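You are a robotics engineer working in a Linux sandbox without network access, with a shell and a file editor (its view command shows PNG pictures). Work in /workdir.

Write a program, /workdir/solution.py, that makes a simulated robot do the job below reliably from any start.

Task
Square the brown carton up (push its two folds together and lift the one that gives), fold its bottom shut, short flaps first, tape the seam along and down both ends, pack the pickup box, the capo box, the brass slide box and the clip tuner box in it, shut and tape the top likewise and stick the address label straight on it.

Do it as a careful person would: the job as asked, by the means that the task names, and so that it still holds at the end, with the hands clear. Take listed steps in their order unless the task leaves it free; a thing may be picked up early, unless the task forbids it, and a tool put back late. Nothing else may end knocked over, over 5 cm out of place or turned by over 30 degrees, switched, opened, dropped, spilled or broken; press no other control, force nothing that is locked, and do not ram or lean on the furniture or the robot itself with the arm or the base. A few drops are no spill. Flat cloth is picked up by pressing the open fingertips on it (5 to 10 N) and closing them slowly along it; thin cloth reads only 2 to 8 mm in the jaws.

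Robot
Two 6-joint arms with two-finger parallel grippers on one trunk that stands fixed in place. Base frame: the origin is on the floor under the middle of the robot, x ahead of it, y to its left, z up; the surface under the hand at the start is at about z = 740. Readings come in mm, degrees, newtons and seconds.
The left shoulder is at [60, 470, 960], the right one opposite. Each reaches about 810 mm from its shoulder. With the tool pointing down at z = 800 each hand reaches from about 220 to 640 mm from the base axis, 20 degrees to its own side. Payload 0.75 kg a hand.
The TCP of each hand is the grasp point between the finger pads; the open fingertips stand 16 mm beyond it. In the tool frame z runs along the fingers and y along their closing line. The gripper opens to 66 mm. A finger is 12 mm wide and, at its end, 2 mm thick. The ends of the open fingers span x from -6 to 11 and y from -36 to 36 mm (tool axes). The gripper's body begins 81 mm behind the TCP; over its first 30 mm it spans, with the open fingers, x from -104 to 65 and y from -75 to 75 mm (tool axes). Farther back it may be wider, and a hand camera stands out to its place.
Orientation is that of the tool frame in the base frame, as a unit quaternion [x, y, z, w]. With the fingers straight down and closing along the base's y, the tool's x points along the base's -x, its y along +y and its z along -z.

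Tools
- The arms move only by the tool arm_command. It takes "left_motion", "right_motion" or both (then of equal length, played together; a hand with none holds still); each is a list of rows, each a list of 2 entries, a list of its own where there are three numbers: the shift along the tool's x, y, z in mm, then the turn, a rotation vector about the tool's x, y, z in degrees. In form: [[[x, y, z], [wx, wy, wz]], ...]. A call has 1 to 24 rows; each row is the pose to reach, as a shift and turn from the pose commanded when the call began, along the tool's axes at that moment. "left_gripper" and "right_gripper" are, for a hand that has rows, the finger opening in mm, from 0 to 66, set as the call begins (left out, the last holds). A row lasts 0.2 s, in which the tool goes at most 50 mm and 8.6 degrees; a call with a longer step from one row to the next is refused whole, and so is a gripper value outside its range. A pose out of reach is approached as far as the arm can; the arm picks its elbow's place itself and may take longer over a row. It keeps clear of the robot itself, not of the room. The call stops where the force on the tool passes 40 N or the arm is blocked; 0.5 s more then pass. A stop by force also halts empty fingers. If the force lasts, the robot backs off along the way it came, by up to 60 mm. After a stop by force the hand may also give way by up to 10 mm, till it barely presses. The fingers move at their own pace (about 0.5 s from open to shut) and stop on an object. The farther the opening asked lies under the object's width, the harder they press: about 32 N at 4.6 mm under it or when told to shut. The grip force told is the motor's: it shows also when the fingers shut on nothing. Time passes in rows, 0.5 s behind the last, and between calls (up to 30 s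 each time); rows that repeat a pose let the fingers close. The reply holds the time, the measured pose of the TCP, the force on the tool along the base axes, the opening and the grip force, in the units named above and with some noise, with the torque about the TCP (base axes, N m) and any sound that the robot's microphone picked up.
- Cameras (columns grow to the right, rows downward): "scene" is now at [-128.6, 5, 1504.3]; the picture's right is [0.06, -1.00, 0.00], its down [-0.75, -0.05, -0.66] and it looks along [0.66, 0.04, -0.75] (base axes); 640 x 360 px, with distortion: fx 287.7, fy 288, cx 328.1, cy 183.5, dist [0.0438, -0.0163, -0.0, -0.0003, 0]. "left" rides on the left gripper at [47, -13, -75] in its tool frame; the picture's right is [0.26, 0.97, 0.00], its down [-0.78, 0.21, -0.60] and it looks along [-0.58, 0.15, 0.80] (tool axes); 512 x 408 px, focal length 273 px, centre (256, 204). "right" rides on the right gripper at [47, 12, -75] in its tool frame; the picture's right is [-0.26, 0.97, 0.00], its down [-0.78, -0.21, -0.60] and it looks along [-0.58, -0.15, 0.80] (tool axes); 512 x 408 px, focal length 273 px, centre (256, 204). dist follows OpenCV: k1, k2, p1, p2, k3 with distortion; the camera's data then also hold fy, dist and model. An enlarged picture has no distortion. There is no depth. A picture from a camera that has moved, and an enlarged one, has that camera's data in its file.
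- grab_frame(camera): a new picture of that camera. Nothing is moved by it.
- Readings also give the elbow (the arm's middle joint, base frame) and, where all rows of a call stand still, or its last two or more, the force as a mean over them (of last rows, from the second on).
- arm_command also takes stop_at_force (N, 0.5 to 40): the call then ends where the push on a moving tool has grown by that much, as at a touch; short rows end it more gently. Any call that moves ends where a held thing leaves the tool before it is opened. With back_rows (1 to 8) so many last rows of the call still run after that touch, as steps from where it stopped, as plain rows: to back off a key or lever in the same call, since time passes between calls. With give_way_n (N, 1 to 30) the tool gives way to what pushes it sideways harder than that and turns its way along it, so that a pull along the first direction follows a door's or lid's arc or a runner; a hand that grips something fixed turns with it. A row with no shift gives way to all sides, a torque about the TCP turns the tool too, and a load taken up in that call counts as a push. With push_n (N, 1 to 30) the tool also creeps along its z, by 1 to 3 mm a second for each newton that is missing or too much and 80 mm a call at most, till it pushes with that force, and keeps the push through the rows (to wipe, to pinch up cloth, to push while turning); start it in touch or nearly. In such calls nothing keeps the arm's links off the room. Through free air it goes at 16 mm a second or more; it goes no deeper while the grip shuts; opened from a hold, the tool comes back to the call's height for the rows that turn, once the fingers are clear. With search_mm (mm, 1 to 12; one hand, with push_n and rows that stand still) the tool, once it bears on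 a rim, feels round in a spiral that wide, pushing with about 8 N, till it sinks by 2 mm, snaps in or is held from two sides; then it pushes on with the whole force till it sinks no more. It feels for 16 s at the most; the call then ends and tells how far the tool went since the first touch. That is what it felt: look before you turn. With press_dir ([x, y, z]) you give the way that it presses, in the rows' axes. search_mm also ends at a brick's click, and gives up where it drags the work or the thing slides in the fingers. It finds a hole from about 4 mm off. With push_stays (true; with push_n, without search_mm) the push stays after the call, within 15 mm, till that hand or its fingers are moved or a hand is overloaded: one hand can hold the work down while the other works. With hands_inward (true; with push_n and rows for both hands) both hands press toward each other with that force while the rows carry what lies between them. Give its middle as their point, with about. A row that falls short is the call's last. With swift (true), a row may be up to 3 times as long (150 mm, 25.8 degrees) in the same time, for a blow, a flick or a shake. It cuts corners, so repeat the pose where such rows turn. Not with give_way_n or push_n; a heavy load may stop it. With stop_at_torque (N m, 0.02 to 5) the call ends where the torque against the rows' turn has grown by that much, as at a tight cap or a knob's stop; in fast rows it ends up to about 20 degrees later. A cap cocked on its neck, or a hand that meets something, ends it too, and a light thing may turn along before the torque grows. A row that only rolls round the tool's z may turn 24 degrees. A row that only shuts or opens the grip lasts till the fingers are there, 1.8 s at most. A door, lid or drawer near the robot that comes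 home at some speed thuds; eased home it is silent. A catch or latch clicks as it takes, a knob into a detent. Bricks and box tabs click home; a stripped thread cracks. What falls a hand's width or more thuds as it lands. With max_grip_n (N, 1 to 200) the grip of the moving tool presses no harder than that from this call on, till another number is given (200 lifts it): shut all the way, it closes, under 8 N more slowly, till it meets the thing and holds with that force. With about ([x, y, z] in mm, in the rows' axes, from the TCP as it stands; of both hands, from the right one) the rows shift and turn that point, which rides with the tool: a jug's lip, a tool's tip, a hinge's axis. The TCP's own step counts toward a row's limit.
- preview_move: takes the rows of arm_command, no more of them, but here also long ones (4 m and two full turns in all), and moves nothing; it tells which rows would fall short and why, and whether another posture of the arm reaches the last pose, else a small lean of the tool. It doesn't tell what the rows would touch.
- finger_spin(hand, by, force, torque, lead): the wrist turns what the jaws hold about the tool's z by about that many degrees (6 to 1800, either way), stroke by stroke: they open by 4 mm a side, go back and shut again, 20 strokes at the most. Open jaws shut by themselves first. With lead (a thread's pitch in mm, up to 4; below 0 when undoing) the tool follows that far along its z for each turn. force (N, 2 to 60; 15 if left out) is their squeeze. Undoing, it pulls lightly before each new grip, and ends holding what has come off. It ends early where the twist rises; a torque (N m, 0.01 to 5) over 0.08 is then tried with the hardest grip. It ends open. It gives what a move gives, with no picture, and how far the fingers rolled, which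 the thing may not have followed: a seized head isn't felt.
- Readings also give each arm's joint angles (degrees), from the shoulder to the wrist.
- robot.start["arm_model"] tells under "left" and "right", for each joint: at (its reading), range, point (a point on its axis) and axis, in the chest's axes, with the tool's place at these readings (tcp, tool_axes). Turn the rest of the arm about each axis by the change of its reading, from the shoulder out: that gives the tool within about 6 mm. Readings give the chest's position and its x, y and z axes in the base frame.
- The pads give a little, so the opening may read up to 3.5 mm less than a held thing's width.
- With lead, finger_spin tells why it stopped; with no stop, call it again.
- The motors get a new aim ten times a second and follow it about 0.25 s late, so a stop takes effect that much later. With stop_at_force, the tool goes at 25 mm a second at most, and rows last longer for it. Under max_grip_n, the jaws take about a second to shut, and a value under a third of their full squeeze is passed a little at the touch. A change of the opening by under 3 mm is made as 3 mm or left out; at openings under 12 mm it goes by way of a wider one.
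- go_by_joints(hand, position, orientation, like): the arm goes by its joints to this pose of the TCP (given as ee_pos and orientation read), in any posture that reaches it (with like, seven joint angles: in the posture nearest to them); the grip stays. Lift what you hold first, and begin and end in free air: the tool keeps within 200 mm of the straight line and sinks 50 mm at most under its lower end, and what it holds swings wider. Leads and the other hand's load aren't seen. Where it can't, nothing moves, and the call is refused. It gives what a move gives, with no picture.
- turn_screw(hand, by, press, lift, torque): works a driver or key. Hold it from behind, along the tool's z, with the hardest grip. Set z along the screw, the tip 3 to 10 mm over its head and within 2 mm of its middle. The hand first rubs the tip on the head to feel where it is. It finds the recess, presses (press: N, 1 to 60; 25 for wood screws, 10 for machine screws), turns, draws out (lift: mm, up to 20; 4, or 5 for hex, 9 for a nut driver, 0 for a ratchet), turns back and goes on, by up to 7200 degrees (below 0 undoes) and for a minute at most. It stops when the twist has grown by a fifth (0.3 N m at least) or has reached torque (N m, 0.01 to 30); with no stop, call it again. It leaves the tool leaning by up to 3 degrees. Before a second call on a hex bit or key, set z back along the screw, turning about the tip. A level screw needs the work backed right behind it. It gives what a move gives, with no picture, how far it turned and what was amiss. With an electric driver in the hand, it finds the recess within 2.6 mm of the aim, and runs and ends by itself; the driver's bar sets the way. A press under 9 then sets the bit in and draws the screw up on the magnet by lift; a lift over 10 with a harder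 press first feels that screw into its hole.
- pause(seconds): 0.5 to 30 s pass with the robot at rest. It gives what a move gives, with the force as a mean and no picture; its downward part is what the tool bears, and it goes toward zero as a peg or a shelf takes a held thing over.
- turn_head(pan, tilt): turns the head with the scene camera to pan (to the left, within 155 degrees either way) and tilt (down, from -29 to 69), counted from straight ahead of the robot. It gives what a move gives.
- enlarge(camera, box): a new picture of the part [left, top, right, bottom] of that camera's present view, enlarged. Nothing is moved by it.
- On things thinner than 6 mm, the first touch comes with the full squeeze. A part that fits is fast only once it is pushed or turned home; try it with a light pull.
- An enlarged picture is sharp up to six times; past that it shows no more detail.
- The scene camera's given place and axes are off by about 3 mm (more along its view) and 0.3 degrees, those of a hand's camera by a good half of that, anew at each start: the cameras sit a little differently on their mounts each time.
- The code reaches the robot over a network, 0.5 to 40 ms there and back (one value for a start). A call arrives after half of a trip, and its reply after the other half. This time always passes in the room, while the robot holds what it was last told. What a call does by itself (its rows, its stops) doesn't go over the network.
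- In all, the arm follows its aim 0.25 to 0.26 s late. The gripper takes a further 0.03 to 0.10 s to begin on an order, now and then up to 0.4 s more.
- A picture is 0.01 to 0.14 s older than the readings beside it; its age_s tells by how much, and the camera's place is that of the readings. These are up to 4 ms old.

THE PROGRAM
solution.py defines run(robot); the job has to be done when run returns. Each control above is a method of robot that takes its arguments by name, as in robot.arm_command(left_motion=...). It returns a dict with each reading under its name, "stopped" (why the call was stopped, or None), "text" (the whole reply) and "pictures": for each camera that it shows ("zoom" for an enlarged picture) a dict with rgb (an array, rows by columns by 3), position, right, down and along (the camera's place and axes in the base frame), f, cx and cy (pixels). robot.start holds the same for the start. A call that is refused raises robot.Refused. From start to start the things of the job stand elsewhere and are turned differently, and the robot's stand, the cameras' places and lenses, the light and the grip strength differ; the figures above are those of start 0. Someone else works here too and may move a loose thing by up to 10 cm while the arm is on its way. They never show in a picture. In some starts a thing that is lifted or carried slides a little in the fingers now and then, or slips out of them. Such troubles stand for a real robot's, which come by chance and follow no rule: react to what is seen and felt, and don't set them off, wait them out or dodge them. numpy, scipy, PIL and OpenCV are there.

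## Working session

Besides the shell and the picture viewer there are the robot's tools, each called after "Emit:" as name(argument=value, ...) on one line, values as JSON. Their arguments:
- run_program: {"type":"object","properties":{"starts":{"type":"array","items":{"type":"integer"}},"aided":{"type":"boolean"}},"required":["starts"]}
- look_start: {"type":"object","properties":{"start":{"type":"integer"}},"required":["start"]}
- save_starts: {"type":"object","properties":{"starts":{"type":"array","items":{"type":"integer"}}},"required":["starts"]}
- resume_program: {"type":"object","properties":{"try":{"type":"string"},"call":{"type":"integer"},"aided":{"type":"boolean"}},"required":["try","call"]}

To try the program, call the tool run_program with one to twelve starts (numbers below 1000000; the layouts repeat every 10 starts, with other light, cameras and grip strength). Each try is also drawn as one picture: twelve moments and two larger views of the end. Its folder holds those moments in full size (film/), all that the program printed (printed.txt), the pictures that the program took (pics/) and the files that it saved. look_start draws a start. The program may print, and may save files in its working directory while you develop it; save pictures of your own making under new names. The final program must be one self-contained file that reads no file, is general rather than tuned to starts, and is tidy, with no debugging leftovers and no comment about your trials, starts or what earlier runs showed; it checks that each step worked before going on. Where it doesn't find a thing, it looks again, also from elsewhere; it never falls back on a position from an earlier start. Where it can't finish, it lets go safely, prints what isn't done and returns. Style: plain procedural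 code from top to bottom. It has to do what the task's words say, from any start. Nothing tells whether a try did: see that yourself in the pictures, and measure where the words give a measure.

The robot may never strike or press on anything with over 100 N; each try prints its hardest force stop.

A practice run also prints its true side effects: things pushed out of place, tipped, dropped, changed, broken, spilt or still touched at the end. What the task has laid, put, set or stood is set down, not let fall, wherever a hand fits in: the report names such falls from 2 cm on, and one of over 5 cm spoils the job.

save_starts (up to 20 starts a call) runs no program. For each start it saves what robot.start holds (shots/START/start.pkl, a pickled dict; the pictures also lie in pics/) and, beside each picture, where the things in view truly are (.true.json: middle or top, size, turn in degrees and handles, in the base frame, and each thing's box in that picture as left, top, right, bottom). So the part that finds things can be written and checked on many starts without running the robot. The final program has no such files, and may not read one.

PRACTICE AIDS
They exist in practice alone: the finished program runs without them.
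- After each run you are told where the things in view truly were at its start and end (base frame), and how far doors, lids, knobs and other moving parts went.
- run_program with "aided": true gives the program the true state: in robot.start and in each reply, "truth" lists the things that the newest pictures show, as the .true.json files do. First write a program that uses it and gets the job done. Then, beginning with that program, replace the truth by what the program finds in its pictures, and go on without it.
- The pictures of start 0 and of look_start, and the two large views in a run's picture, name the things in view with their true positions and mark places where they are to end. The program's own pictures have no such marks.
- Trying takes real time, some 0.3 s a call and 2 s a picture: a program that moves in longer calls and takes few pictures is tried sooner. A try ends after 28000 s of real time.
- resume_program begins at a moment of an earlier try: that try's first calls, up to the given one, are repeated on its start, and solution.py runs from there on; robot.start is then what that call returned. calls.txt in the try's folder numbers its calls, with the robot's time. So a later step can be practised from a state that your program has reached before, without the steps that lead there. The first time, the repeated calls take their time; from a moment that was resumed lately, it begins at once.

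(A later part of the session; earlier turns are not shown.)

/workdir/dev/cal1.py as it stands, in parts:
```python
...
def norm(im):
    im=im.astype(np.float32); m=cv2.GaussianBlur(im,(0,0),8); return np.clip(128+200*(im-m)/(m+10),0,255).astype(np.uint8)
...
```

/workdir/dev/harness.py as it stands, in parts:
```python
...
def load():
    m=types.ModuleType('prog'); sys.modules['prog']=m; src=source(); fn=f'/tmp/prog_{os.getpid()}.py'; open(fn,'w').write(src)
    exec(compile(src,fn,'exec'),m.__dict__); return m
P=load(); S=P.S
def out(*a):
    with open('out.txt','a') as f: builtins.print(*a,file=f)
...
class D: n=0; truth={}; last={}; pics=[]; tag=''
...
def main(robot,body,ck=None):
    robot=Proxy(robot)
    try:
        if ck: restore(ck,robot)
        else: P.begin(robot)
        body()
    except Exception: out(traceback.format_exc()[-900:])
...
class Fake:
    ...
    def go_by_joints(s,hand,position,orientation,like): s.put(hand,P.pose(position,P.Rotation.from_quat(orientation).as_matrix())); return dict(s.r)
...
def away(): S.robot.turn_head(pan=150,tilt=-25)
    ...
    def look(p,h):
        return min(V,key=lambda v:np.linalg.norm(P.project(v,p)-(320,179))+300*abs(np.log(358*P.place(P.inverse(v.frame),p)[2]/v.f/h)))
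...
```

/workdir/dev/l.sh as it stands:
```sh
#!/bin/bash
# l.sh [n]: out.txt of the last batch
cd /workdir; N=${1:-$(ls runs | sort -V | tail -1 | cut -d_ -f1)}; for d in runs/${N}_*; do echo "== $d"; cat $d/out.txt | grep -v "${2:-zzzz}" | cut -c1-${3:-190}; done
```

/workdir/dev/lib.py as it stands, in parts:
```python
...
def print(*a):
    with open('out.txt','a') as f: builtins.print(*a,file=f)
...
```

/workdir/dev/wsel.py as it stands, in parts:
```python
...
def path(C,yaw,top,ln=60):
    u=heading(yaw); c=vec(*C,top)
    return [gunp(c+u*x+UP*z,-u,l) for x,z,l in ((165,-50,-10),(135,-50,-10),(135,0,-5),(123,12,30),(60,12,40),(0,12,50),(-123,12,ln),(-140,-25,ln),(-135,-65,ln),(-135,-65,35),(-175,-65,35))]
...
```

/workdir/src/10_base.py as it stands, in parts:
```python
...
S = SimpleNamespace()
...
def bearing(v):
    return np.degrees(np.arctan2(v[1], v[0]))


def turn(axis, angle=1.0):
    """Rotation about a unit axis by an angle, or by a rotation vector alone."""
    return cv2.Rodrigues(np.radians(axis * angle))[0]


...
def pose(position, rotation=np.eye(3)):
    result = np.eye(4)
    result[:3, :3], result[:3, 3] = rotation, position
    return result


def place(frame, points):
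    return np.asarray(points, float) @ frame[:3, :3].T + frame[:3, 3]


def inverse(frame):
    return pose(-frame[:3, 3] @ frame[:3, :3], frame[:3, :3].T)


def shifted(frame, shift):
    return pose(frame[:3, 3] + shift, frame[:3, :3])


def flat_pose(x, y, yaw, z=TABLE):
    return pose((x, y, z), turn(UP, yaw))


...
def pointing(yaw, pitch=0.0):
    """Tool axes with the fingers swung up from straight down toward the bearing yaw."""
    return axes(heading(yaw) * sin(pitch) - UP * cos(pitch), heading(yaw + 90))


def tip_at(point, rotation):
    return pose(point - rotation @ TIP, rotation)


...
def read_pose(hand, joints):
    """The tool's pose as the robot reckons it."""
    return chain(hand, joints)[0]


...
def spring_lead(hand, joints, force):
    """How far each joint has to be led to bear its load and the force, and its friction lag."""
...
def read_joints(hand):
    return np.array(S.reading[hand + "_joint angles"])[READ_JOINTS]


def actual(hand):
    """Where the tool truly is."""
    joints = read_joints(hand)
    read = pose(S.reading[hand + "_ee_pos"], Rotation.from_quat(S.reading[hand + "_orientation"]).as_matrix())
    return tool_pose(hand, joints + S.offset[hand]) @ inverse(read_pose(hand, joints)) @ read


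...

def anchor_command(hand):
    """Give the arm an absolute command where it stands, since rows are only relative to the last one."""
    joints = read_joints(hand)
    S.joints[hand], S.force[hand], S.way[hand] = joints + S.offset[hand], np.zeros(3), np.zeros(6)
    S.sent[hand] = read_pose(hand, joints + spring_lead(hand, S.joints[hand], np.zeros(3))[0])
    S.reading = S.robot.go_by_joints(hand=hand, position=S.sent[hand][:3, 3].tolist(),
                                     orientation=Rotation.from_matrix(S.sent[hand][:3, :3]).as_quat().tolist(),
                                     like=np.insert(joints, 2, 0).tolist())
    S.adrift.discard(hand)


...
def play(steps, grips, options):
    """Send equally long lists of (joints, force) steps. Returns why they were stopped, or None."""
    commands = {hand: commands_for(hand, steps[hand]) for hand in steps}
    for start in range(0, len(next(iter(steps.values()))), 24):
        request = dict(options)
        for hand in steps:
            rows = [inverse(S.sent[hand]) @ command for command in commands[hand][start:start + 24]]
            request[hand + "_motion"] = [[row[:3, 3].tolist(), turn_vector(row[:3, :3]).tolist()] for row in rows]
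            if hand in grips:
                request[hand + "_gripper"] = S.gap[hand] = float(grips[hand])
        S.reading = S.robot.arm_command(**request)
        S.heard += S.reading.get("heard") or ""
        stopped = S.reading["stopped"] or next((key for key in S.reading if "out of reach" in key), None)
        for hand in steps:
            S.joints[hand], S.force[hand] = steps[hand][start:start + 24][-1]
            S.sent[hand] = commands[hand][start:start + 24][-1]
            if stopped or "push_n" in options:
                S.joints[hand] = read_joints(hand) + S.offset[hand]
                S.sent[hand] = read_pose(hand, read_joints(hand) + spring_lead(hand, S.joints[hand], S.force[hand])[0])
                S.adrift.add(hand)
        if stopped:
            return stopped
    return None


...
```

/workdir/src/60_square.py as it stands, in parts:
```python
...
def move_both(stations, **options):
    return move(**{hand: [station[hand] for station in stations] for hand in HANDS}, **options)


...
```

```bash
cd /workdir; ls runs/066_start100/pics | tr '\n' ' '; python3 - <<'E'
import json
t=json.load(open('/workdir/shots/0/pics/000_scene.true.json')) if __import__('os').path.exists('/workdir/shots/0/pics/000_scene.true.json') else None
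import glob
print(glob.glob('/workdir/shots/0/*'),glob.glob('/workdir/shots/0/pics/*'))
if t:
    for x in (t if isinstance(t,list) else t.get('things',t)):
        if 'carton' in str(x.get('name')): print(x)
E
```

```text
092_zoom.json 092_zoom.png 096_zoom.json 096_zoom.png 097_zoom.json 097_zoom.png 098_zoom.json 098_zoom.png 099_zoom.json 099_zoom.png 104_left.json 104_left.png 106_left.json 106_left.png 122_zoom.json 122_zoom.png 123_zoom.json 123_zoom.png 128_zoom.json 128_zoom.png 130_zoom.json 130_zoom.png 132_zoom.json 132_zoom.png 133_left.json 133_left.png 134_right.json 134_right.png 136_zoom.json 136_zoom.png 138_zoom.json 138_zoom.png 140_zoom.json 140_zoom.png 142_zoom.json 142_zoom.png 144_zoom.json 144_zoom.png 147_zoom.json 147_zoom.png ['/workdir/shots/0/start.pkl', '/workdir/shots/0/pics'] ['/workdir/shots/0/pics/000_scene.png', '/workdir/shots/0/pics/000_left.json', '/workdir/shots/0/pics/000_left.png', '/workdir/shots/0/pics/000_scene.json', '/workdir/shots/0/pics/000_scene.true.json', '/workdir/shots/0/pics/000_right.true.json', '/workdir/shots/0/pics/000_right.png', '/workdir/shots/0/pics/000_left.true.json', '/workdir/shots/0/pics/000_right.json']
{'name': 'brown carton', 'centre': [452.0, 88.0, 742.0], 'size': [240.0, 101.0, 4.0], 'yaw': -81.0, 'tilt': 0, 'foot_top_z': [740.0, 743.0]}
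{'name': 'brown carton inside', 'top': [408.0, 81.0, 828.0], 'size': [228.0, 158.0], 'yaw': -81.0}
{'name': 'brown carton back bottom flap', 'centre': [385.0, -94.0, 752.0], 'handles': [[356.0, -138.0, 752.0]], 'moves': 'turns', 'axis': [0.15, -0.99, 0.0], 'pivot': [427.0, -88.0, 752.0], 'now': 0.0, 'shut_open': [90.0, 0.0], 'box': [333, 208, 412, 236]}
{'name': 'brown carton left bottom flap', 'centre': [358.0, 109.0, 749.0], 'handles': [[328.0, 77.0, 750.0]], 'moves': 'turns', 'axis': [0.15, -0.99, 0.03], 'pivot': [401.0, 116.0, 749.0], 'now': 0.0, 'shut_open': [90.0, 0.0], 'box': [279, 212, 333, 240]}
{'name': 'brown carton front bottom flap', 'centre': [359.0, 74.0, 742.0], 'handles': [[319.0, 107.0, 742.0]], 'moves': 'turns', 'axis': [-0.15, 0.99, 0.0], 'pivot': [402.0, 80.0, 742.0], 'now': 0.0, 'shut_open': [90.0, 0.0], 'box': [279, 214, 356, 243]}
{'name': 'brown carton left wall', 'centre': [447.0, 123.0, 749.0], 'moves': 'turns', 'axis': [-0.99, -0.15, 0.0], 'pivot': [459.0, 39.0, 750.0], 'now': 2.0, 'shut_open': [90.0, 0.0], 'box': [278, 190, 331, 218]}
{'name': 'brown carton back wall', 'centre': [477.0, -80.0, 752.0], 'moves': 'turns', 'axis': [-0.99, -0.15, 0.0], 'pivot': [495.0, -199.0, 750.0], 'now': 178.0, 'shut_open': [90.0, 0.0], 'box': [329, 185, 405, 214]}
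{'name': 'brown carton left top flap', 'centre': [536.0, 136.0, 749.0], 'handles': [[570.0, 141.0, 749.0]], 'moves': 'turns', 'axis': [-0.15, 0.99, -0.03], 'pivot': [493.0, 130.0, 749.0], 'now': 0.0, 'shut_open': [90.0, 0.0], 'box': [280, 171, 328, 194]}
{'name': 'brown carton front top flap', 'centre': [545.0, 102.0, 742.0], 'handles': [[579.0, 107.0, 742.0]], 'moves': 'turns', 'axis': [0.15, -0.99, 0.0], 'pivot': [502.0, 95.0, 742.0], 'now': 0.0, 'shut_open': [90.0, 0.0], 'box': [326, 173, 330, 190]}
{'name': 'brown carton back top flap', 'centre': [570.0, -66.0, 752.0], 'handles': [[605.0, -61.0, 752.0]], 'moves': 'turns', 'axis': [-0.15, 0.99, 0.0], 'pivot': [528.0, -72.0, 752.0], 'now': 0.0, 'shut_open': [90.0, 0.0], 'box': [328, 171, 388, 188]}
```

```bash
cd /workdir; cat > solution.py <<'E'
import sys; sys.path.insert(0,'/workdir/dev')
from harness import *
from prog import *
def st(tag,fold):
    s=f'[{D.n}] {tag}'
    for h in HANDS: s+=f" | {place(inverse(fold),place(actual(h),TIP))} F{vec(*S.reading[h+'_force'])@fold[:3,:3]}"
    P.look(place(fold,(200,0,30)),300); t=D.last
    a=max([t[k]['now'] for k in('left wall','right wall') if k in t]+[0]); out(s,'lw',a,'z',t['brown carton']['centre'][2]); return a
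def trial(name,RL,zl,down,RR,zr,gl=0,gr=40,xl=-4,xr=414):
    fold=S.fold; u=fold[:3,0]; out('---',name)
    def w(out_,z,F=0,lift=0):
        return {'left':(tip_at(place(fold,(xl-out_,0,zl+z)),RL),u*F-UP*min(F,down)),'right':(tip_at(place(fold,(xr+out_,0,zr+z+lift)),RR),-u*F)}
    move_both([w(16,40)],grips={'left':gl,'right':gr}); move_both([w(16,10),w(16,0)],step=12)
    move_both([w(0,0,2),w(0,0,8),w(0,0,8,14)],step=4,hold=1)
    for F in (10,14,18):
        move_both([w(0,0,F,14)],step=4,hold=2)
        if st(F,fold)>3: break
    move_both([w(0,0,5,14),w(0,0,3,0),w(16,0),w(16,40)],step=8)
def body():
    yaw=bearing(S.fold[:,0])
    Ly=lambda p: pointing(yaw,p)@turn(UP,-90)
    Rx=lambda p: pointing(yaw+180,p)
    trial('L29 R5',Ly(29),1,3,Rx(5),2)
    trial('L38 R5',Ly(38),0,5,Rx(5),2)
    trial('L40 z3.5 R5',Ly(40),3.5,0,Rx(5),2)
    trial('L32 R20',Ly(32),0,4,Rx(20),3)
    trial('L32 R32 z3',Ly(32),0,4,Rx(32),4)
    trial('L32 R32 z7.5',Ly(32),0,4,Rx(32),7.5)
    trial('L40 z3.5 R32 z7.5',Ly(40),3.5,0,Rx(32),7.5)
    trial('L15 R5',Ly(15),0,3,Rx(5),2)
    away()
def run(robot): main(robot,body,'066_start100/ck_hover.pkl')
E
```

```text
(no output)
```

Emit:
resume_program(try="066_start100", call=99, aided=true)

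```text
start 100: the program ran to its end; ended at 307 s after 81 calls; force stops 1, the hardest at 40 N; side effects: none; picture: runs/067_start100/film.png
truly, at the start (base frame, mm): brown carton middle [452.0, 88.0, 742.0], turned -81.0 degrees; pickup box middle [623.0, 274.0, 758.0], turned -42.0 degrees; brown carton inside top [408.0, 81.0, 828.0], turned -81.0 degrees; capo box middle [549.0, -303.0, 753.0], turned 36.0 degrees; brass slide box middle [365.0, 306.0, 757.0], turned -17.0 degrees; clip tuner box middle [388.0, -270.0, 755.0], turned 7.0 degrees; address label middle [459.0, 448.0, 815.0], turned -105.0 degrees; brown carton back bottom flap middle [385.0, -94.0, 752.0], turned to 0.0 degrees (shut 90.0, open 0.0); label feeder middle [484.0, 441.0, 777.0], turned -105.0 degrees; brown carton back wall middle [477.0, -80.0, 752.0], turned to 178.0 degrees (shut 90.0, open 0.0); brown carton front bottom flap middle [359.0, 74.0, 742.0], turned to 0.0 degrees (shut 90.0, open 0.0); brown carton left bottom flap middle [358.0, 109.0, 749.0], turned to 0.0 degrees (shut 90.0, open 0.0); brown carton left wall middle [447.0, 123.0, 749.0], turned to 2.0 degrees (shut 90.0, open 0.0); brown carton back top flap middle [570.0, -66.0, 752.0], turned to 0.0 degrees (shut 90.0, open 0.0); brown carton left top flap middle [536.0, 136.0, 749.0], turned to 0.0 degrees (shut 90.0, open 0.0); brown carton front top flap middle [545.0, 102.0, 742.0], turned to 0.0 degrees (shut 90.0, open 0.0)
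truly, at the end (base frame, mm): brown carton middle [451.0, 90.0, 742.0], turned -81.0 degrees; pickup box middle [623.0, 274.0, 758.0], turned -42.0 degrees; brown carton inside top [407.0, 83.0, 828.0], turned -81.0 degrees; capo box middle [557.0, -327.0, 753.0], turned 29.0 degrees; brass slide box middle [358.0, 301.0, 757.0], turned -90.0 degrees; clip tuner box middle [388.0, -270.0, 755.0], turned 7.0 degrees; address label middle [459.0, 448.0, 815.0], turned -105.0 degrees; brown carton left wall middle [446.0, 125.0, 749.0], turned to 2.0 degrees (shut 90.0, open 0.0); brown carton right wall middle [482.0, -113.0, 745.0], turned to 2.0 degrees (shut 90.0, open 0.0); brown carton left top flap middle [535.0, 139.0, 749.0], turned to 0.1 degrees (shut 90.0, open 0.0); brown carton left bottom flap middle [357.0, 111.0, 749.0], turned to 0.1 degrees (shut 90.0, open 0.0); brown carton right bottom flap middle [393.0, -126.0, 745.0], turned to 0.2 degrees (shut 90.0, open 0.0); brown carton back wall middle [477.0, -78.0, 752.0], turned to 178.0 degrees (shut 90.0, open 0.0); brown carton front top flap middle [544.0, 104.0, 742.0], turned to 0.1 degrees (shut 90.0, open 0.0); brown carton front bottom flap middle [358.0, 76.0, 742.0], turned to 0.1 degrees (shut 90.0, open 0.0); brown carton back top flap middle [570.0, -63.0, 751.0], turned to 0.1 degrees (shut 90.0, open 0.0)
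truly, parts that move: brown carton back bottom flap turns from 90 (shut) to 0 (open) degrees: 0 at the start, 0 to 0.1 on the way, 0.1 at the end; brown carton back wall turns from 90 (shut) to 0 (open) degrees: 178 at the start, 176 to 178 on the way, 178 at the end; brown carton front bottom flap turns from 90 (shut) to 0 (open) degrees: 0 at the start, 0 to 0.1 on the way, 0.1 at the end; brown carton left bottom flap turns from 90 (shut) to 0 (open) degrees: 0 at the start, 0 to 0.1 on the way, 0.1 at the end; brown carton left wall turns from 90 (shut) to 0 (open) degrees: 2 at the start, 2 to 4 on the way, 2 at the end; brown carton back top flap turns from 90 (shut) to 0 (open) degrees: 0 at the start, 0 to 0.1 on the way, 0.1 at the end; brown carton left top flap turns from 90 (shut) to 0 (open) degrees: 0 at the start, 0 to 0.1 on the way, 0.1 at the end; brown carton front top flap turns from 90 (shut) to 0 (open) degrees: 0 at the start, 0 to 0.1 on the way, 0.1 at the end
```

```bash
cd /workdir; dev/l.sh
```

```text
== runs/067_start100
--- L29 R5
[103] 10 | [-5.6  3.3  0.6] F[-16.8  -2.7   2.3] | [407.4  -2.   16.8] F[ 9.6  6.9 -4. ] lw 2.0 z 746.0
[105] 14 | [-5.5  3.3  0.6] F[-20.3  -0.4   0.3] | [407.5  -1.8  17.2] F[18.2 -0.1 -3. ] lw 2.0 z 746.0
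  [107] STOP stopped in row 4 (right hand): the arm was blocked; the commanded pose is now the measured one
[107] 18 | [-5.3  3.1  0.7] F[-0.7 -0.3 -0.3] | [407.2  -0.3  17.2] F[-2.8  6.  -1. ] lw 2.7 z 742.0
--- L38 R5
[113] 10 | [-30.7  24.    0.6] F[-12.1  -1.3  14.2] | [432.1   3.4  16.2] F[ 0.7 -2.8 -3. ] lw 2.0 z 742.0
[115] 14 | [-3.8  0.3  1.2] F[-1.1 -2.   1.9] | [414.1  -1.5  16.9] F[ 1.5 -0.7 -3. ] lw 2.0 z 742.0
[117] 18 | [ 3.1 -5.5  2.4] F[-1.5 -2.5  1.2] | [397.   -6.7  17.4] F[ 0.9 -1.5 -3.6] lw 2.0 z 742.0
--- L40 z3.5 R5
[123] 10 | [-11.9   7.    4.3] F[-0.9 -0.2  0.1] | [432.6   3.5  14.7] F[ 1.1 -0.5 -3.9] lw 2.0 z 742.0
[125] 14 | [-3.   1.1  6. ] F[-1.8 -1.  -2.2] | [414.6  -1.9  15.7] F[ 0.6 -1.8 -2.9] lw 2.0 z 742.0
[127] 18 | [ 5.1 -4.7  8.5] F[-1.8 -0.5 -3.6] | [396.3  -7.6  16.3] F[ 0.9  1.4 -3.8] lw 2.0 z 742.0
--- L32 R20
[133] 10 | [-30.   22.7   0.6] F[-9.7  0.4 10.2] | [434.2   3.9  15.8] F[ 0.7  1.7 -4.6] lw 2.0 z 742.0
[135] 14 | [-2.2 -0.4  0.7] F[-1.9 -3.9  2.8] | [417.1  -0.2  18.1] F[ 0.4  1.4 -4.1] lw 2.0 z 742.0
[137] 18 | [ 3.7 -5.2  1.3] F[-3.2 -0.8 -0.7] | [400.8  -7.   19. ] F[-0.2  3.2 -4.4] lw 2.0 z 742.0
--- L32 R32 z3
  [142] STOP stopped in row 5 (left hand): the force on the tool passed its limit at 40 N (the readings are from after the stop); the commanded pose is now the measured one
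[143] 10 | [-2.4  0.1  0.7] F[-5.8 -2.4  6.4] | [400.6  -7.4  16.8] F[ 1.6  0.3 -3.9] lw 2.0 z 742.0
[145] 14 | [ 10.4 -10.2   1.6] F[-1.4 -0.7  0.1] | [383.1 -12.9  19. ] F[ 1.4 -2.  -3.4] lw 2.0 z 742.0
[147] 18 | [ 18.6 -15.5   4.3] F[-2.2 -2.6 -3.2] | [367.1 -19.   21.6] F[-0.  -0.7 -3.9] lw 2.0 z 742.0
--- L32 R32 z7.5
[153] 10 | [ 1.8 -4.7  1.4] F[-3.2 -3.9  2.4] | [400.1  -5.   22.2] F[-0.1  5.8 -4.4] lw 2.0 z 742.0
[155] 14 | [ 10.4 -11.1   2.2] F[-2.9 -3.8 -1.5] | [383.9 -13.1  23.3] F[ 1.2  0.2 -3.4] lw 2.0 z 742.0
[157] 18 | [ 18.6 -17.4   3.5] F[-1.5 -0.8 -4.3] | [367.7 -20.   25.1] F[-0.3 -1.8 -3.7] lw 2.0 z 742.0
--- L40 z3.5 R32 z7.5
[163] 10 | [ 1.4 -2.8  7.2] F[-1.9 -2.2 -2.6] | [399.2  -5.3  21.4] F[-0.9  6.7 -3.4] lw 2.0 z 742.0
[165] 14 | [13.  -9.5 10. ] F[-0.9 -1.2 -4.6] | [383.  -11.6  24.1] F[-1.6  9.4 -4.8] lw 2.0 z 742.0
[167] 18 | [ 22.5 -14.4  14.6] F[ 0.2  1.1 -4.3] | [367.2 -18.6  25.6] F[-0.   3.  -4.1] lw 2.0 z 742.0
--- L15 R5
[173] 10 | [-2.3  0.9  1.2] F[-10.6  -4.9   1.4] | [412.2   0.3  15.4] F[ 3.3  5.  -4.2] lw 2.0 z 746.0
[175] 14 | [-2.2  1.1  1.2] F[-10.3  -0.5  -3.2] | [412.3   1.   15.7] F[ 9.1  5.4 -3.3] lw 2.0 z 746.0
[177] 18 | [-2.3  1.4  1.3] F[-18.5  -4.3  -1.5] | [412.2   0.9  16.1] F[18.2 -4.6 -1.3] lw 2.0 z 747.0
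```

```bash
cd /workdir; python3 - <<'E'
import re
p='src/10_base.py'; s=open(p).read()
s=s.replace("""                S.joints[hand] = read_joints(hand) + S.offset[hand]
                S.sent[hand] = read_pose(hand, read_joints(hand) + spring_lead(hand, S.joints[hand], S.force[hand])[0])
                S.adrift.add(hand)
""","""                adopt_reading(hand)
""")
s=s.replace('''def anchor_command(hand):
    """Give the arm an absolute command where it stands, since rows are only relative to the last one."""
    joints = read_joints(hand)
    S.joints[hand], S.force[hand], S.way[hand] = joints + S.offset[hand], np.zeros(3), np.zeros(6)
    S.sent[hand] = read_pose(hand, joints + spring_lead(hand, S.joints[hand], np.zeros(3))[0])
    S.reading = S.robot.go_by_joints(hand=hand, position=S.sent[hand][:3, 3].tolist(),
                                     orientation=Rotation.from_matrix(S.sent[hand][:3, :3]).as_quat().tolist(),
                                     like=np.insert(joints, 2, 0).tolist())
''','''def adopt_reading(hand):
    """Carry on from where the arm stands, as the robot does after a stop."""
    S.joints[hand], S.force[hand], S.way[hand] = read_joints(hand) + S.offset[hand], np.zeros(3), np.zeros(6)
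    S.sent[hand] = read_pose(hand, read_joints(hand) + spring_lead(hand, S.joints[hand], np.zeros(3))[0])
    S.adrift.add(hand)


def anchor_command(hand):
    """Give the arm an absolute command where it stands, since rows are only relative to the last one."""
    adopt_reading(hand)
    S.reading = S.robot.go_by_joints(hand=hand, position=S.sent[hand][:3, 3].tolist(),
                                     orientation=Rotation.from_matrix(S.sent[hand][:3, :3]).as_quat().tolist(),
                                     like=np.insert(read_joints(hand), 2, 0).tolist())
''')
open(p,'w').write(s)
s=open('solution.py').read()
s=s.replace("for F in (10,14,18):","for F in (9,12,15):").replace("    trial('L29 R5',Ly(29),1,3,Rx(5),2)\n","").replace("    trial('L15 R5',Ly(15),0,3,Rx(5),2)\n","    trial('L22 R5',Ly(22),0,3,Rx(5),2)\n    trial('L22 R20',Ly(22),0,3,Rx(20),3)\n")
s=s.replace("    move_both([w(16,40)],grips","    for h in list(S.adrift): anchor_command(h)\n    move_both([w(16,40)],grips")
open('solution.py','w').write(s)
E
```

```text
(no output)
```

Emit:
resume_program(try="066_start100", call=99, aided=true)

```text
start 100: the program ran to its end; ended at 297 s after 73 calls; force stops 0; side effects: none; picture: runs/068_start100/film.png
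truly, at the start (base frame, mm): brown carton middle [452.0, 88.0, 742.0], turned -81.0 degrees; pickup box middle [623.0, 274.0, 758.0], turned -42.0 degrees; brown carton inside top [408.0, 81.0, 828.0], turned -81.0 degrees; capo box middle [549.0, -303.0, 753.0], turned 36.0 degrees; brass slide box middle [365.0, 306.0, 757.0], turned -17.0 degrees; clip tuner box middle [388.0, -270.0, 755.0], turned 7.0 degrees; address label middle [459.0, 448.0, 815.0], turned -105.0 degrees; brown carton back bottom flap middle [385.0, -94.0, 752.0], turned to 0.0 degrees (shut 90.0, open 0.0); label feeder middle [484.0, 441.0, 777.0], turned -105.0 degrees; brown carton back wall middle [477.0, -80.0, 752.0], turned to 178.0 degrees (shut 90.0, open 0.0); brown carton front bottom flap middle [359.0, 74.0, 742.0], turned to 0.0 degrees (shut 90.0, open 0.0); brown carton left bottom flap middle [358.0, 109.0, 749.0], turned to 0.0 degrees (shut 90.0, open 0.0); brown carton left wall middle [447.0, 123.0, 749.0], turned to 2.0 degrees (shut 90.0, open 0.0); brown carton back top flap middle [570.0, -66.0, 752.0], turned to 0.0 degrees (shut 90.0, open 0.0); brown carton left top flap middle [536.0, 136.0, 749.0], turned to 0.0 degrees (shut 90.0, open 0.0); brown carton front top flap middle [545.0, 102.0, 742.0], turned to 0.0 degrees (shut 90.0, open 0.0)
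truly, at the end (base frame, mm): brown carton middle [423.0, 37.0, 742.0], turned -68.0 degrees; pickup box middle [623.0, 274.0, 758.0], turned -42.0 degrees; brown carton inside top [382.0, 20.0, 828.0], turned -68.0 degrees; capo box middle [549.0, -303.0, 753.0], turned 36.0 degrees; brass slide box middle [358.0, 301.0, 757.0], turned -90.0 degrees; address label middle [459.0, 448.0, 815.0], turned -105.0 degrees; brown carton right wall middle [500.0, -154.0, 745.0], turned to 2.0 degrees (shut 90.0, open 0.0); brown carton right bottom flap middle [417.0, -187.0, 745.0], turned to 0.1 degrees (shut 90.0, open 0.0); brown carton back wall middle [487.0, -121.0, 752.0], turned to 178.0 degrees (shut 90.0, open 0.0); brown carton back bottom flap middle [400.0, -156.0, 752.0], turned to 0.0 degrees (shut 90.0, open 0.0); brown carton right top flap middle [583.0, -120.0, 745.0], turned to 0.0 degrees (shut 90.0, open 0.0); brown carton left top flap middle [494.0, 103.0, 749.0], turned to 0.0 degrees (shut 90.0, open 0.0); brown carton back top flap middle [574.0, -86.0, 752.0], turned to 0.1 degrees (shut 90.0, open 0.0); brown carton left wall middle [410.0, 69.0, 749.0], turned to 2.0 degrees (shut 90.0, open 0.0); brown carton front top flap middle [510.0, 72.0, 742.0], turned to 0.1 degrees (shut 90.0, open 0.0); label feeder middle [484.0, 441.0, 777.0], turned -105.0 degrees
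truly, parts that move: brown carton back bottom flap turns from 90 (shut) to 0 (open) degrees: 0 at the start, 0 to 0 on the way, 0 at the end; brown carton back wall turns from 90 (shut) to 0 (open) degrees: 178 at the start, 172.9 to 178 on the way, 178 at the end; brown carton front bottom flap turns from 90 (shut) to 0 (open) degrees: 0 at the start, 0 to 0.1 on the way, 0.1 at the end; brown carton left bottom flap turns from 90 (shut) to 0 (open) degrees: 0 at the start, 0 to 0 on the way, 0 at the end; brown carton left wall turns from 90 (shut) to 0 (open) degrees: 2 at the start, 2 to 7.1 on the way, 2 at the end; brown carton back top flap turns from 90 (shut) to 0 (open) degrees: 0 at the start, 0 to 0.1 on the way, 0.1 at the end; brown carton left top flap turns from 90 (shut) to 0 (open) degrees: 0 at the start, 0 to 0 on the way, 0 at the end; brown carton front top flap turns from 90 (shut) to 0 (open) degrees: 0 at the start, 0 to 0.1 on the way, 0.1 at the end
```

```bash
cd /workdir; dev/l.sh
```

```text
== runs/068_start100
--- L38 R5
[103] 9 | [-5.5  4.6  0.6] F[-15.7  -1.2   7.8] | [407.2  -2.1  17.7] F[11.6 -2.2 -3.3] lw 2.0 z 746.0
[105] 12 | [-5.5  4.6  0.6] F[-19.1  -3.4   7.3] | [407.2  -1.   18.1] F[13.3  5.  -1.8] lw 2.0 z 746.0
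[107] 15 | [-5.3  4.8  0.6] F[-21.4   0.5   3.3] | [407.   -0.6  18.3] F[17.1  4.  -2.6] lw 7.1 z 742.0
--- L40 z3.5 R5
[113] 9 | [-2.  -1.1  4.5] F[-12.5  -3.7  -1.2] | [410.4  -0.6  17.3] F[10.3  0.1 -3.5] lw 3.9 z 745.0
--- L32 R20
[119] 9 | [-4.   2.1  0.6] F[-15.1  -3.    5.2] | [406.8  -0.8  17.9] F[ 8.8  4.8 -4.7] lw 2.0 z 747.0
[121] 12 | [-4.   2.2  0.5] F[-18.   -3.3   5.1] | [406.6  -1.8  18.3] F[13.1  1.7 -2.9] lw 2.0 z 747.0
[123] 15 | [-4.   2.1  0.5] F[-20.6  -2.5   2. ] | [406.6  -1.5  18.7] F[18.5  0.8 -2.9] lw 2.0 z 747.0
--- L32 R32 z3
[129] 9 | [-4.3  3.3  0.6] F[-12.   -0.3   5.9] | [406.2  -3.   18.1] F[ 8.5  8.2 -5.4] lw 6.0 z 742.0
--- L32 R32 z7.5
[135] 9 | [ 15.4 -12.5   1.7] F[-1.3  0.   2.6] | [378.4 -12.2  25.2] F[-2.4  9.4 -4.4] lw 2.0 z 742.0
[137] 12 | [ 20.2 -18.2   2. ] F[-2.5 -1.1 -0.6] | [365.1 -18.1  27. ] F[-0.5  5.4 -3.7] lw 2.0 z 742.0
[139] 15 | [ 25.  -22.5   3.2] F[-2.  -0.8 -1.9] | [353.9 -25.   28.3] F[ 1.  -2.  -3.5] lw 2.0 z 742.0
--- L40 z3.5 R32 z7.5
[145] 9 | [ 15.3 -12.5   7.1] F[-1.9 -3.  -2.3] | [378.8 -14.9  24.7] F[-0.3  1.5 -2.9] lw 2.0 z 746.0
[147] 12 | [ 22.6 -17.8   8.9] F[-1.  -0.9 -4.9] | [366.6 -19.9  27.2] F[ 0.4  0.4 -3. ] lw 2.0 z 742.0
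[149] 15 | [ 29.4 -21.8  13.9] F[-0.8 -0.4 -4.1] | [353.3 -25.8  28.6] F[-0.7  2.9 -4.4] lw 2.0 z 742.0
--- L22 R5
[155] 9 | [ 14.  -12.4   2.2] F[-2.2 -2.8  1.7] | [375.5 -11.8  20.4] F[-0.3  0.3 -3.3] lw 2.0 z 746.0
[157] 12 | [ 20.7 -16.7   3.4] F[-2.7 -2.  -2.6] | [361.9 -17.1  22.6] F[ 0.7  0.7 -2.9] lw 2.0 z 746.0
[159] 15 | [ 28.5 -20.8   5.2] F[-1.4 -0.2 -5.2] | [348.3 -21.3  23.4] F[-0.1  1.6 -3.9] lw 2.0 z 746.0
--- L22 R20
[165] 9 | [ 14.6 -12.3   2.4] F[-1.6 -1.7  1. ] | [376.5 -10.2  22.6] F[-1.7  6.9 -2.7] lw 2.0 z 746.0
[167] 12 | [ 21.  -16.    3.7] F[-2.1 -1.4 -1.4] | [362.9 -15.3  24.3] F[-1.3  5.4 -4.7] lw 2.0 z 746.0
[169] 15 | [ 27.8 -19.5   5.4] F[-1.9 -0.3 -2.8] | [351.2 -20.3  26. ] F[-0.8  4.1 -2.9] lw 2.0 z 746.0
```

```bash
cd /workdir; cat > dev/exp_open.py <<'E'
from harness import *
from prog import *
def truefold():
    c=D.truth['brown carton']; return flat_pose(*c['centre'][:2],c['yaw'])@pose(-X*120)
def st(fold):
    P.look(place(fold,(200,0,30)),300); t=D.last
    return max([t[k]['now'] for k in('left wall','right wall') if k in t]+[0])
def trial(name,RL,zl,down,RR,zr,gl=0,gr=40,xl=-4,xr=414,Fs=(6,9,12,15),lift=14):
    fold=shifted(truefold(),S.gauge); u=fold[:3,0]; yaw=bearing(u); RL=turn(UP,yaw)@RL; RR=turn(UP,yaw)@RR
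    def w(out_,z,F=0,lift=0):
        return {'left':(tip_at(place(fold,(xl-out_,0,zl+z)),RL),u*F-UP*min(F,down)),'right':(tip_at(place(fold,(xr+out_,0,zr+z+lift)),RR),-u*F)}
    tips=lambda: [place(inverse(fold),place(actual(h),TIP)) for h in HANDS]
    for h in list(S.adrift): anchor_command(h)
    move_both([w(16,40)],grips={'left':gl,'right':gr}); move_both([w(16,10),w(16,0)],step=12)
    move_both([w(0,0,2),w(0,0,6)],step=4,hold=1); a,b=tips(); s=f'{name:22s} touch zl {a[2]:.1f} zr {b[2]:.1f} D {np.linalg.norm(a-b):.1f} |'
    for F in Fs:
        move_both([w(0,0,F,lift)],step=4,hold=2); a,b=tips(); lw=st(fold)
        s+=f' {F}N: lw {lw} (zl {a[2]:.1f} D {np.linalg.norm(a-b):.0f})'
        if lw>5 or np.linalg.norm(a-b)<400: break
    out(s)
    move_both([w(0,0,4,lift),w(0,0,2,0),w(16,0),w(16,40)],step=8); st(fold)
Ly=lambda p: pointing(0,p)@turn(UP,-90)
Lxp=lambda p: pointing(0,p)@turn(UP,-180)
Lx=lambda p: pointing(0,p)
Rx=lambda p: pointing(180,p)
E
cat > solution.py <<'E'
import sys; sys.path.insert(0,'/workdir/dev')
from exp_open import *
def body():
    st(S.fold); S.gauge=S.fold[:3,3]-truefold()[:3,3]
    for z in (1.5,2.5,3.5,4.5): trial(f'L40 z{z} R5',Ly(40),z,0,Rx(5),2)
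    for z in (1,2.5,4,5.5): trial(f'L32 R32 z{z}',Ly(32),0,4,Rx(32),z)
    trial('L40 z2.5 R32 z3',Ly(40),2.5,0,Rx(32),3)
    trial('L32 R42 z2',Ly(32),0,4,Rx(42),2)
    trial('Lx27 R5',Lx(27),0,4,Rx(5),2,gl=40)
    trial('Lx27 R32 z3',Lx(27),0,4,Rx(32),3,gl=40)
    away()
def run(robot): main(robot,body,'066_start100/ck_hover.pkl')
E
```

```text
(no output)
```

Emit:
resume_program(try="066_start100", call=99, aided=true)

```text
start 100: the program ran to its end; ended at 339 s after 122 calls; force stops 0; side effects: none; picture: runs/069_start100/film.png
truly, at the start (base frame, mm): brown carton middle [452.0, 88.0, 742.0], turned -81.0 degrees; pickup box middle [623.0, 274.0, 758.0], turned -42.0 degrees; brown carton inside top [408.0, 81.0, 828.0], turned -81.0 degrees; capo box middle [549.0, -303.0, 753.0], turned 36.0 degrees; brass slide box middle [365.0, 306.0, 757.0], turned -17.0 degrees; clip tuner box middle [388.0, -270.0, 755.0], turned 7.0 degrees; address label middle [459.0, 448.0, 815.0], turned -105.0 degrees; brown carton back bottom flap middle [385.0, -94.0, 752.0], turned to 0.0 degrees (shut 90.0, open 0.0); label feeder middle [484.0, 441.0, 777.0], turned -105.0 degrees; brown carton back wall middle [477.0, -80.0, 752.0], turned to 178.0 degrees (shut 90.0, open 0.0); brown carton front bottom flap middle [359.0, 74.0, 742.0], turned to 0.0 degrees (shut 90.0, open 0.0); brown carton left bottom flap middle [358.0, 109.0, 749.0], turned to 0.0 degrees (shut 90.0, open 0.0); brown carton left wall middle [447.0, 123.0, 749.0], turned to 2.0 degrees (shut 90.0, open 0.0); brown carton back top flap middle [570.0, -66.0, 752.0], turned to 0.0 degrees (shut 90.0, open 0.0); brown carton left top flap middle [536.0, 136.0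, 749.0], turned to 0.0 degrees (shut 90.0, open 0.0); brown carton front top flap middle [545.0, 102.0, 742.0], turned to 0.0 degrees (shut 90.0, open 0.0)
truly, at the end (base frame, mm): brown carton middle [439.0, 127.0, 742.0], turned -79.0 degrees; pickup box middle [623.0, 274.0, 758.0], turned -42.0 degrees; brown carton inside top [395.0, 118.0, 828.0], turned -79.0 degrees; brass slide box middle [358.0, 301.0, 757.0], turned -90.0 degrees; address label middle [459.0, 448.0, 815.0], turned -105.0 degrees; brown carton left wall middle [432.0, 161.0, 749.0], turned to 2.0 degrees (shut 90.0, open 0.0); brown carton right wall middle [477.0, -75.0, 745.0], turned to 2.0 degrees (shut 90.0, open 0.0); brown carton left top flap middle [521.0, 178.0, 749.0], turned to 0.1 degrees (shut 90.0, open 0.0); brown carton right bottom flap middle [389.0, -92.0, 745.0], turned to 0.1 degrees (shut 90.0, open 0.0); brown carton left bottom flap middle [344.0, 144.0, 749.0], turned to 0.1 degrees (shut 90.0, open 0.0); brown carton right top flap middle [565.0, -58.0, 745.0], turned to 0.1 degrees (shut 90.0, open 0.0); brown carton back wall middle [470.0, -40.0, 752.0], turned to 178.0 degrees (shut 90.0, open 0.0); brown carton front top flap middle [531.0, 144.0, 742.0], turned to 0.2 degrees (shut 90.0, open 0.0); label feeder middle [484.0, 441.0, 777.0], turned -105.0 degrees; brown carton back bottom flap middle [378.0, -58.0, 751.0], turned to 0.2 degrees (shut 90.0, open 0.0); brown carton back top flap middle [563.0, -23.0, 751.0], turned to 0.2 degrees (shut 90.0, open 0.0)
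truly, parts that move: brown carton back bottom flap turns from 90 (shut) to 0 (open) degrees: 0 at the start, 0 to 0.2 on the way, 0.2 at the end; brown carton back wall turns from 90 (shut) to 0 (open) degrees: 178 at the start, 172.5 to 178 on the way, 178 at the end; brown carton front bottom flap turns from 90 (shut) to 0 (open) degrees: 0 at the start, 0 to 0.4 on the way, 0.3 at the end; brown carton left bottom flap turns from 90 (shut) to 0 (open) degrees: 0 at the start, 0 to 0.1 on the way, 0.1 at the end; brown carton left wall turns from 90 (shut) to 0 (open) degrees: 2 at the start, 2 to 7.5 on the way, 2 at the end; brown carton back top flap turns from 90 (shut) to 0 (open) degrees: 0 at the start, 0 to 0.2 on the way, 0.2 at the end; brown carton left top flap turns from 90 (shut) to 0 (open) degrees: 0 at the start, 0 to 0.1 on the way, 0.1 at the end; brown carton front top flap turns from 90 (shut) to 0 (open) degrees: 0 at the start, 0 to 0.3 on the way, 0.2 at the end
```

```bash
cd /workdir; dev/l.sh
```

```text
== runs/069_start100
L40 z1.5 R5            touch zl 1.1 zr 2.5 D 413.5 | 6N: lw 2.0 (zl 1.3 D 413) 9N: lw 2.0 (zl 1.3 D 413) 12N: lw 2.0 (zl 1.3 D 413) 15N: lw 7.0 (zl 1.4 D 413)
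L40 z2.5 R5            touch zl 2.7 zr 3.0 D 413.7 | 6N: lw 2.0 (zl 2.9 D 413) 9N: lw 2.0 (zl 2.9 D 413) 12N: lw 7.0 (zl 3.0 D 413)
L40 z3.5 R5            touch zl 3.3 zr 2.4 D 413.1 | 6N: lw 2.0 (zl 3.4 D 413) 9N: lw 7.3 (zl 3.5 D 412)
L40 z4.5 R5            touch zl 4.6 zr 2.2 D 413.1 | 6N: lw 2.0 (zl 4.7 D 413) 9N: lw 2.9 (zl 4.7 D 413) 12N: lw 7.5 (zl 4.8 D 412)
L32 R32 z1             touch zl 0.6 zr 3.4 D 412.0 | 6N: lw 2.0 (zl 0.7 D 412) 9N: lw 5.2 (zl 0.6 D 411)
L32 R32 z2.5           touch zl 0.5 zr 3.7 D 412.0 | 6N: lw 2.0 (zl 0.6 D 411) 9N: lw 5.5 (zl 0.4 D 411)
L32 R32 z4             touch zl 0.5 zr 6.1 D 411.6 | 6N: lw 2.0 (zl 0.6 D 412) 9N: lw 5.9 (zl 0.7 D 411)
L32 R32 z5.5           touch zl 0.6 zr 6.9 D 411.8 | 6N: lw 2.0 (zl 0.6 D 412) 9N: lw 6.7 (zl 0.6 D 411)
L40 z2.5 R32 z3        touch zl 2.2 zr 3.6 D 411.7 | 6N: lw 2.0 (zl 3.2 D 411) 9N: lw 5.5 (zl 3.2 D 410)
L32 R42 z2             touch zl 0.7 zr 4.8 D 411.8 | 6N: lw 2.0 (zl 0.8 D 411) 9N: lw 4.8 (zl 0.7 D 411) 12N: lw 5.0 (zl 0.7 D 411) 15N: lw 5.3 (zl 0.7 D 411)
Lx27 R5                touch zl 4.4 zr 2.3 D 414.5 | 6N: lw 2.0 (zl 4.4 D 414) 9N: lw 6.5 (zl 4.2 D 414)
Lx27 R32 z3            touch zl 4.4 zr 4.1 D 413.0 | 6N: lw 3.4 (zl 4.5 D 412) 9N: lw 5.6 (zl 4.3 D 412)
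```

```bash
cd /workdir; for r in 012 014 015 026; do echo "== $r"; sed -n '2,40p' runs/${r}_start0/solution.py | grep -v '^def \(folds\|ori\|look\)' | cut -c1-200; grep -v '^\[' runs/${r}_start0/out.txt | cut -c1-150 | sed 's/ [a-z][a-z]f=-\?0//g' | head -14; done
```

```text
== 012
from lib import *
    return tool(yaw,pitch)@Rz({'x-':0,'y':s*90}[kind])
def run(robot):
    init(robot,('011_start0',26))
    yaw=-80; u=A(np.cos(np.radians(yaw)),np.sin(np.radians(yaw)),0); up=A(0,0,1)
    B=A(450,87,740)+120*u
    def arc(th,pitch,r=165,o=8):
        t=np.radians(th); return tip(B+r*(u*np.cos(t)+up*np.sin(t))+o*(u*np.sin(t)-up*np.cos(t)),tool(yaw+180,pitch))
    move(right=[arc(70,25),arc(80,35),arc(90,40)],step=10,hold=2); rep(90); look()
    move(right=[arc(70,35),arc(50,25),arc(30,20,190)],step=10,hold=2); look()
    call('pause',seconds=10); look()
    move(right=[arc(30,25,150),arc(50,25,150),arc(70,35,155),arc(90,45,155),arc(100,45,155)],step=10,hold=2); rep(100); look()
    call('pause',seconds=10); look()
    ckpt('100')
    move(right=[arc(70,35),arc(50,25),arc(30,20,190)],step=10,hold=2); look()
    call('pause',seconds=10); look()
   T  rw=51 lw=51 bw=129 ftf=1 | carton ([448.0, 94.0, 787.0], -80.0, 22) | inside [396.0, 117.0, 867.0]
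   T  lw=17 bw=163 ftf=1 fbf=1 | carton ([449.0, 87.0, 742.0], -80.0, 0) | inside [405.0, 79.0, 828.0]
   T  lw=17 bw=163 ftf=1 fbf=1 | carton ([449.0, 87.0, 742.0], -80.0, 0) | inside [405.0, 79.0, 828.0]
   T  lw=17 bw=163 ftf=1 fbf=1 | carton ([449.0, 87.0, 742.0], -80.0, 0) | inside [405.0, 79.0, 828.0]
   T  lw=17 bw=163 ftf=1 fbf=1 | carton ([449.0, 87.0, 742.0], -80.0, 0) | inside [405.0, 79.0, 828.0]
CKPT 100 38
   T  lw=17 bw=163 ftf=1 fbf=1 | carton ([449.0, 87.0, 742.0], -80.0, 0) | inside [405.0, 79.0, 828.0]
   T  lw=17 bw=163 ftf=1 fbf=1 | carton ([449.0, 87.0, 742.0], -80.0, 0) | inside [405.0, 79.0, 828.0]
== 014
from lib import *
    return tool(yaw,pitch)@Rz({'x-':0,'y':s*90}[kind])
def run(robot):
    init(robot,('011_start0',26))
    yaw=-80; u=A(np.cos(np.radians(yaw)),np.sin(np.radians(yaw)),0); up=A(0,0,1); v=np.cross(up,u)
    L=A(450,87,740)-120*u
    pr,RR=meas('right'); C0=L+u*(240+170*np.cos(np.radians(69.4)))+up*(5+170*np.sin(np.radians(69.4))); off=pr-C0; print(off)
    def right(L,th,F): 
        t=np.radians(th); return lean('right',(L+u*(240+170*np.cos(t))+up*(3+170*np.sin(t))+off,RR),F)
    for s,th in ((30,75),(60,82),(90,88),(110,93)):
        Lk=L+u*s-v*s*0.2
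        move(lean('left',tip(Lk-2*u+up*1.5,ori('y',yaw,46,-1)),2*u-up*1),right(Lk,th,-2*u-up*3),step=8,hold=1); rep(th); look()
    ckpt('93')
    move(left=[sh('left',-u*60+up*20),sh('left',-u*130+up*100)],step=15); look()
    for th in (105,120,135):
        move(right=right(Lk,th,-1*u-up*4),step=8,hold=1); rep(th,['right']); look()
    ckpt('135')
    move(right=sh('right',u*20+up*25),step=8); look()
    move(right=sh('right',u*60+up*50),step=8); look()
    call('pause',seconds=5); look()
   T  lw=75 rw=75 bw=105 | carton ([452.0, 63.0, 744.0], -80.0, 1) | inside None
   T  lw=82 rw=82 bw=98 | carton ([446.0, 31.0, 743.0], -79.0, 1) | inside None
   T  lw=90 rw=90 bw=90 | carton ([446.0, 1.0, 743.0], -79.0, 1) | inside None
   T  lw=95 rw=95 bw=85 | carton ([445.0, -20.0, 744.0], -79.0, 1) | inside None
CKPT 93 35
   T  rw=94 lw=94 bw=86 | carton ([443.0, -19.0, 742.0], -78.0, 0) | inside None
   T  bw=146 rw=34 lw=34 | carton ([424.0, 70.0, 742.0], -78.0, 0) | inside [381.0, 61.0, 828.0]
   T  bw=146 rw=34 lw=34 | carton ([424.0, 70.0, 742.0], -78.0, 0) | inside [381.0, 61.0, 828.0]
   T  bw=146 rw=34 lw=34 | carton ([424.0, 70.0, 742.0], -78.0, 0) | inside [381.0, 61.0, 828.0]
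CKPT 135 43
   T  bw=146 rw=34 lw=34 | carton ([424.0, 70.0, 742.0], -78.0, 0) | inside [381.0, 61.0, 828.0]
   T  bw=146 lw=34 rw=34 | carton ([424.0, 70.0, 742.0], -78.0, 0) | inside [381.0, 61.0, 828.0]
   T  bw=146 lw=34 rw=34 | carton ([424.0, 70.0, 742.0], -78.0, 0) | inside [381.0, 61.0, 828.0]
== 015
from lib import *
def run(robot):
    init(robot,'/workdir/runs/014_start0/ck_93.pkl')
    yaw=-78; u=A(np.cos(np.radians(yaw)),np.sin(np.radians(yaw)),0); up=A(0,0,1); v=np.cross(up,u)
    move(left=[sh('left',-u*60+up*20),sh('left',-u*100+up*100),sh('left',-u*100+up*200)],step=20); look()
    L=A(443,-19,743)-120*u
    RL=tool(yaw,25)
    def top(th,dz=0):
        t=np.radians(th); return tip(L+u*(40+170*np.cos(t))+up*(3+170*np.sin(t)+dz),RL)
    move(left=(sh('left',up*0)[0],RL),lg=60)
    goto(left=top(94,30)); move(left=lean('left',top(94),-6*up),step=8,hold=1); rep('on'); look()
    move(right=[sh('right',u*30),sh('right',u*120+up*50)],step=20); look()
    ckpt('held')
    def sweep(a,b):
        move(left=[lean('left',top(t),-6*up) for t in np.linspace(a,b,int(abs(b-a)/5)+1)[1:]],step=15,hold=1); rep(b,['left']); look()
    def release(th):
        move(left=[top(th,20),top(th,40),(top(th)[0]*[1,1,0]+[0,0,980],RL)],step=5); print('released from',th); look()
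    sweep(94,120); ckpt('120'); sweep(120,140); ckpt('140'); release(140)
    call('pause',seconds=10); look()
   T  rw=94 bw=86 lw=94 | carton ([444.0, -19.0, 742.0], -78.0, 0) | inside None
   T  rw=92 bw=88 lw=92 | carton ([443.0, -17.0, 742.0], -78.0, 0) | inside None
   T  bw=88 lw=92 rw=92 | carton ([443.0, -17.0, 742.0], -78.0, 0) | inside None
CKPT held 46
   T  bw=61 lw=119 rw=119 | carton ([445.0, -20.0, 742.0], -78.0, 0) | inside None
CKPT 120 48
   T  lw=133 bw=47 rw=133 | carton ([446.0, -32.0, 770.0], -77.0, 14) | inside [398.0, -22.0, 854.0]
CKPT 140 50
released from 140
   T  rw=75 bw=105 lw=75 | carton ([448.0, -36.0, 742.0], -77.0, 0) | inside None
   T  rw=75 bw=105 lw=75 | carton ([448.0, -36.0, 742.0], -77.0, 0) | inside None
== 026
from lib import *
def run(robot):
    init(robot,'/workdir/runs/015_start0/ck_held.pkl')
    yaw=-78; u=hz(yaw)
    L=A(443,-17,743)-120*u
    RR=tool(yaw+180,30)
    def top(th,dz=0):
        t=np.radians(th); return tip(L+u*(215+170*np.cos(t))+up*(3+170*np.sin(t)+dz),RR)
    move(right=top(92,60),rg=60)
    goto(right=top(92,25)); move(right=lean('right',top(92),-5*up),step=8,hold=1); rep('on'); look()
    move(left=[sh('left',up*40),sh('left',up*80-u*220)],step=20); look(); ckpt('rheld')
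    def sweep(a,b):
        move(right=[lean('right',top(t),-4*up) for t in np.linspace(a,b,int(abs(b-a)/5)+1)[1:]],step=15,hold=1); rep(b,['right']); look()
    sweep(92,125); sweep(125,152); sweep(152,120); sweep(120,90); move(right=top(90,50),step=6); look()
    ckpt('square')
    move(right=sh('right',u*100+up*30)); snap()
    t=g.truth['brown carton']; c=t['centre']; C0=A(c[0],c[1],828); u=hz(t['yaw']); F=6
    both([pads(C0+up*130,u,0,50,0)],lg=44,rg=44)
    goto(**pads(C0,u,0,25,0)); look()
    both([pads(C0,u,0,0,F)],step=8,hold=2); rep('sq'); look()
    C1=A(420,0,876); u1=hz(-90); lift=up*90
    both([pads(C0+lift*k/3,u,0,0,F) for k in (1,2,3)],step=15); rep('lift'); look()
    for ks in ((1,2,3),(4,5,6)):
        both([pads(C0+lift+(C1-C0)*[1,1,0]*k/6,unit(u+(u1-u)*k/6),-15*k,0,F) for k in ks],step=15,turn=5); rep('turn'); look()
    both([pads(C1+up*3,u1,-90,0,F)],step=10,hold=1); rep('down'); look()
    both([pads(C1+up*5,u1,-90,35,0)],step=8); both([pads(C1+up*150,u1,-45,90,0)]); look(); ckpt('stand')
   T  bw=88 lw=92 rw=92 | carton ([443.0, -17.0, 742.0], -78.0, 0) | inside None
   T  bw=86 rw=94 lw=94 | carton ([443.0, -17.0, 742.0], -78.0, 0) | inside None
CKPT rheld 54
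   T  bw=48 rw=132 lw=132 | carton ([443.0, -34.0, 742.0], -78.0, 0) | inside None
  STOP stopped in row 11 (right hand): the force on the tool passed its limit at 40 N (the readings are from after the stop); the commanded pose is no
   T  bw=45 rw=135 lw=135 | carton ([458.0, 13.0, 742.0], -79.0, 0) | inside [414.0, 4.0, 828.0]
   T  bw=48 rw=132 rbf=-1 fbf=1 lw=132 lbf=1 | carton ([443.0, -40.0, 742.0], -77.0, 0) | inside None
   T  bw=65 rw=115 rbf=-1 fbf=1 lw=115 lbf=1 | carton ([452.0, -81.0, 742.0], -74.0, 0) | inside None
   T  bw=90 rw=90 rbf=-1 lw=90 lbf=1 fbf=1 | carton ([452.0, -81.0, 742.0], -74.0, 0) | inside None
CKPT square 64
   T  rw=89 lw=89 rbf=-1 lbf=1 bw=91 fbf=1 | carton ([452.0, -81.0, 742.0], -74.0, 0) | inside None
   T  rw=61 lw=61 rbf=-1 lbf=1 bw=119 | carton ([439.0, -43.0, 751.0], -72.0, 5) | inside None
   T  rw=63 lw=63 rbf=-1 bw=117 lbf=1 | carton ([436.0, -19.0, 757.0], -73.0, 7) | inside None
   T  rw=86 lw=86 rbf=-1 bw=94 lbf=1 ftf=1 | carton ([427.0, -21.0, 743.0], -78.0, 1) | inside None
```

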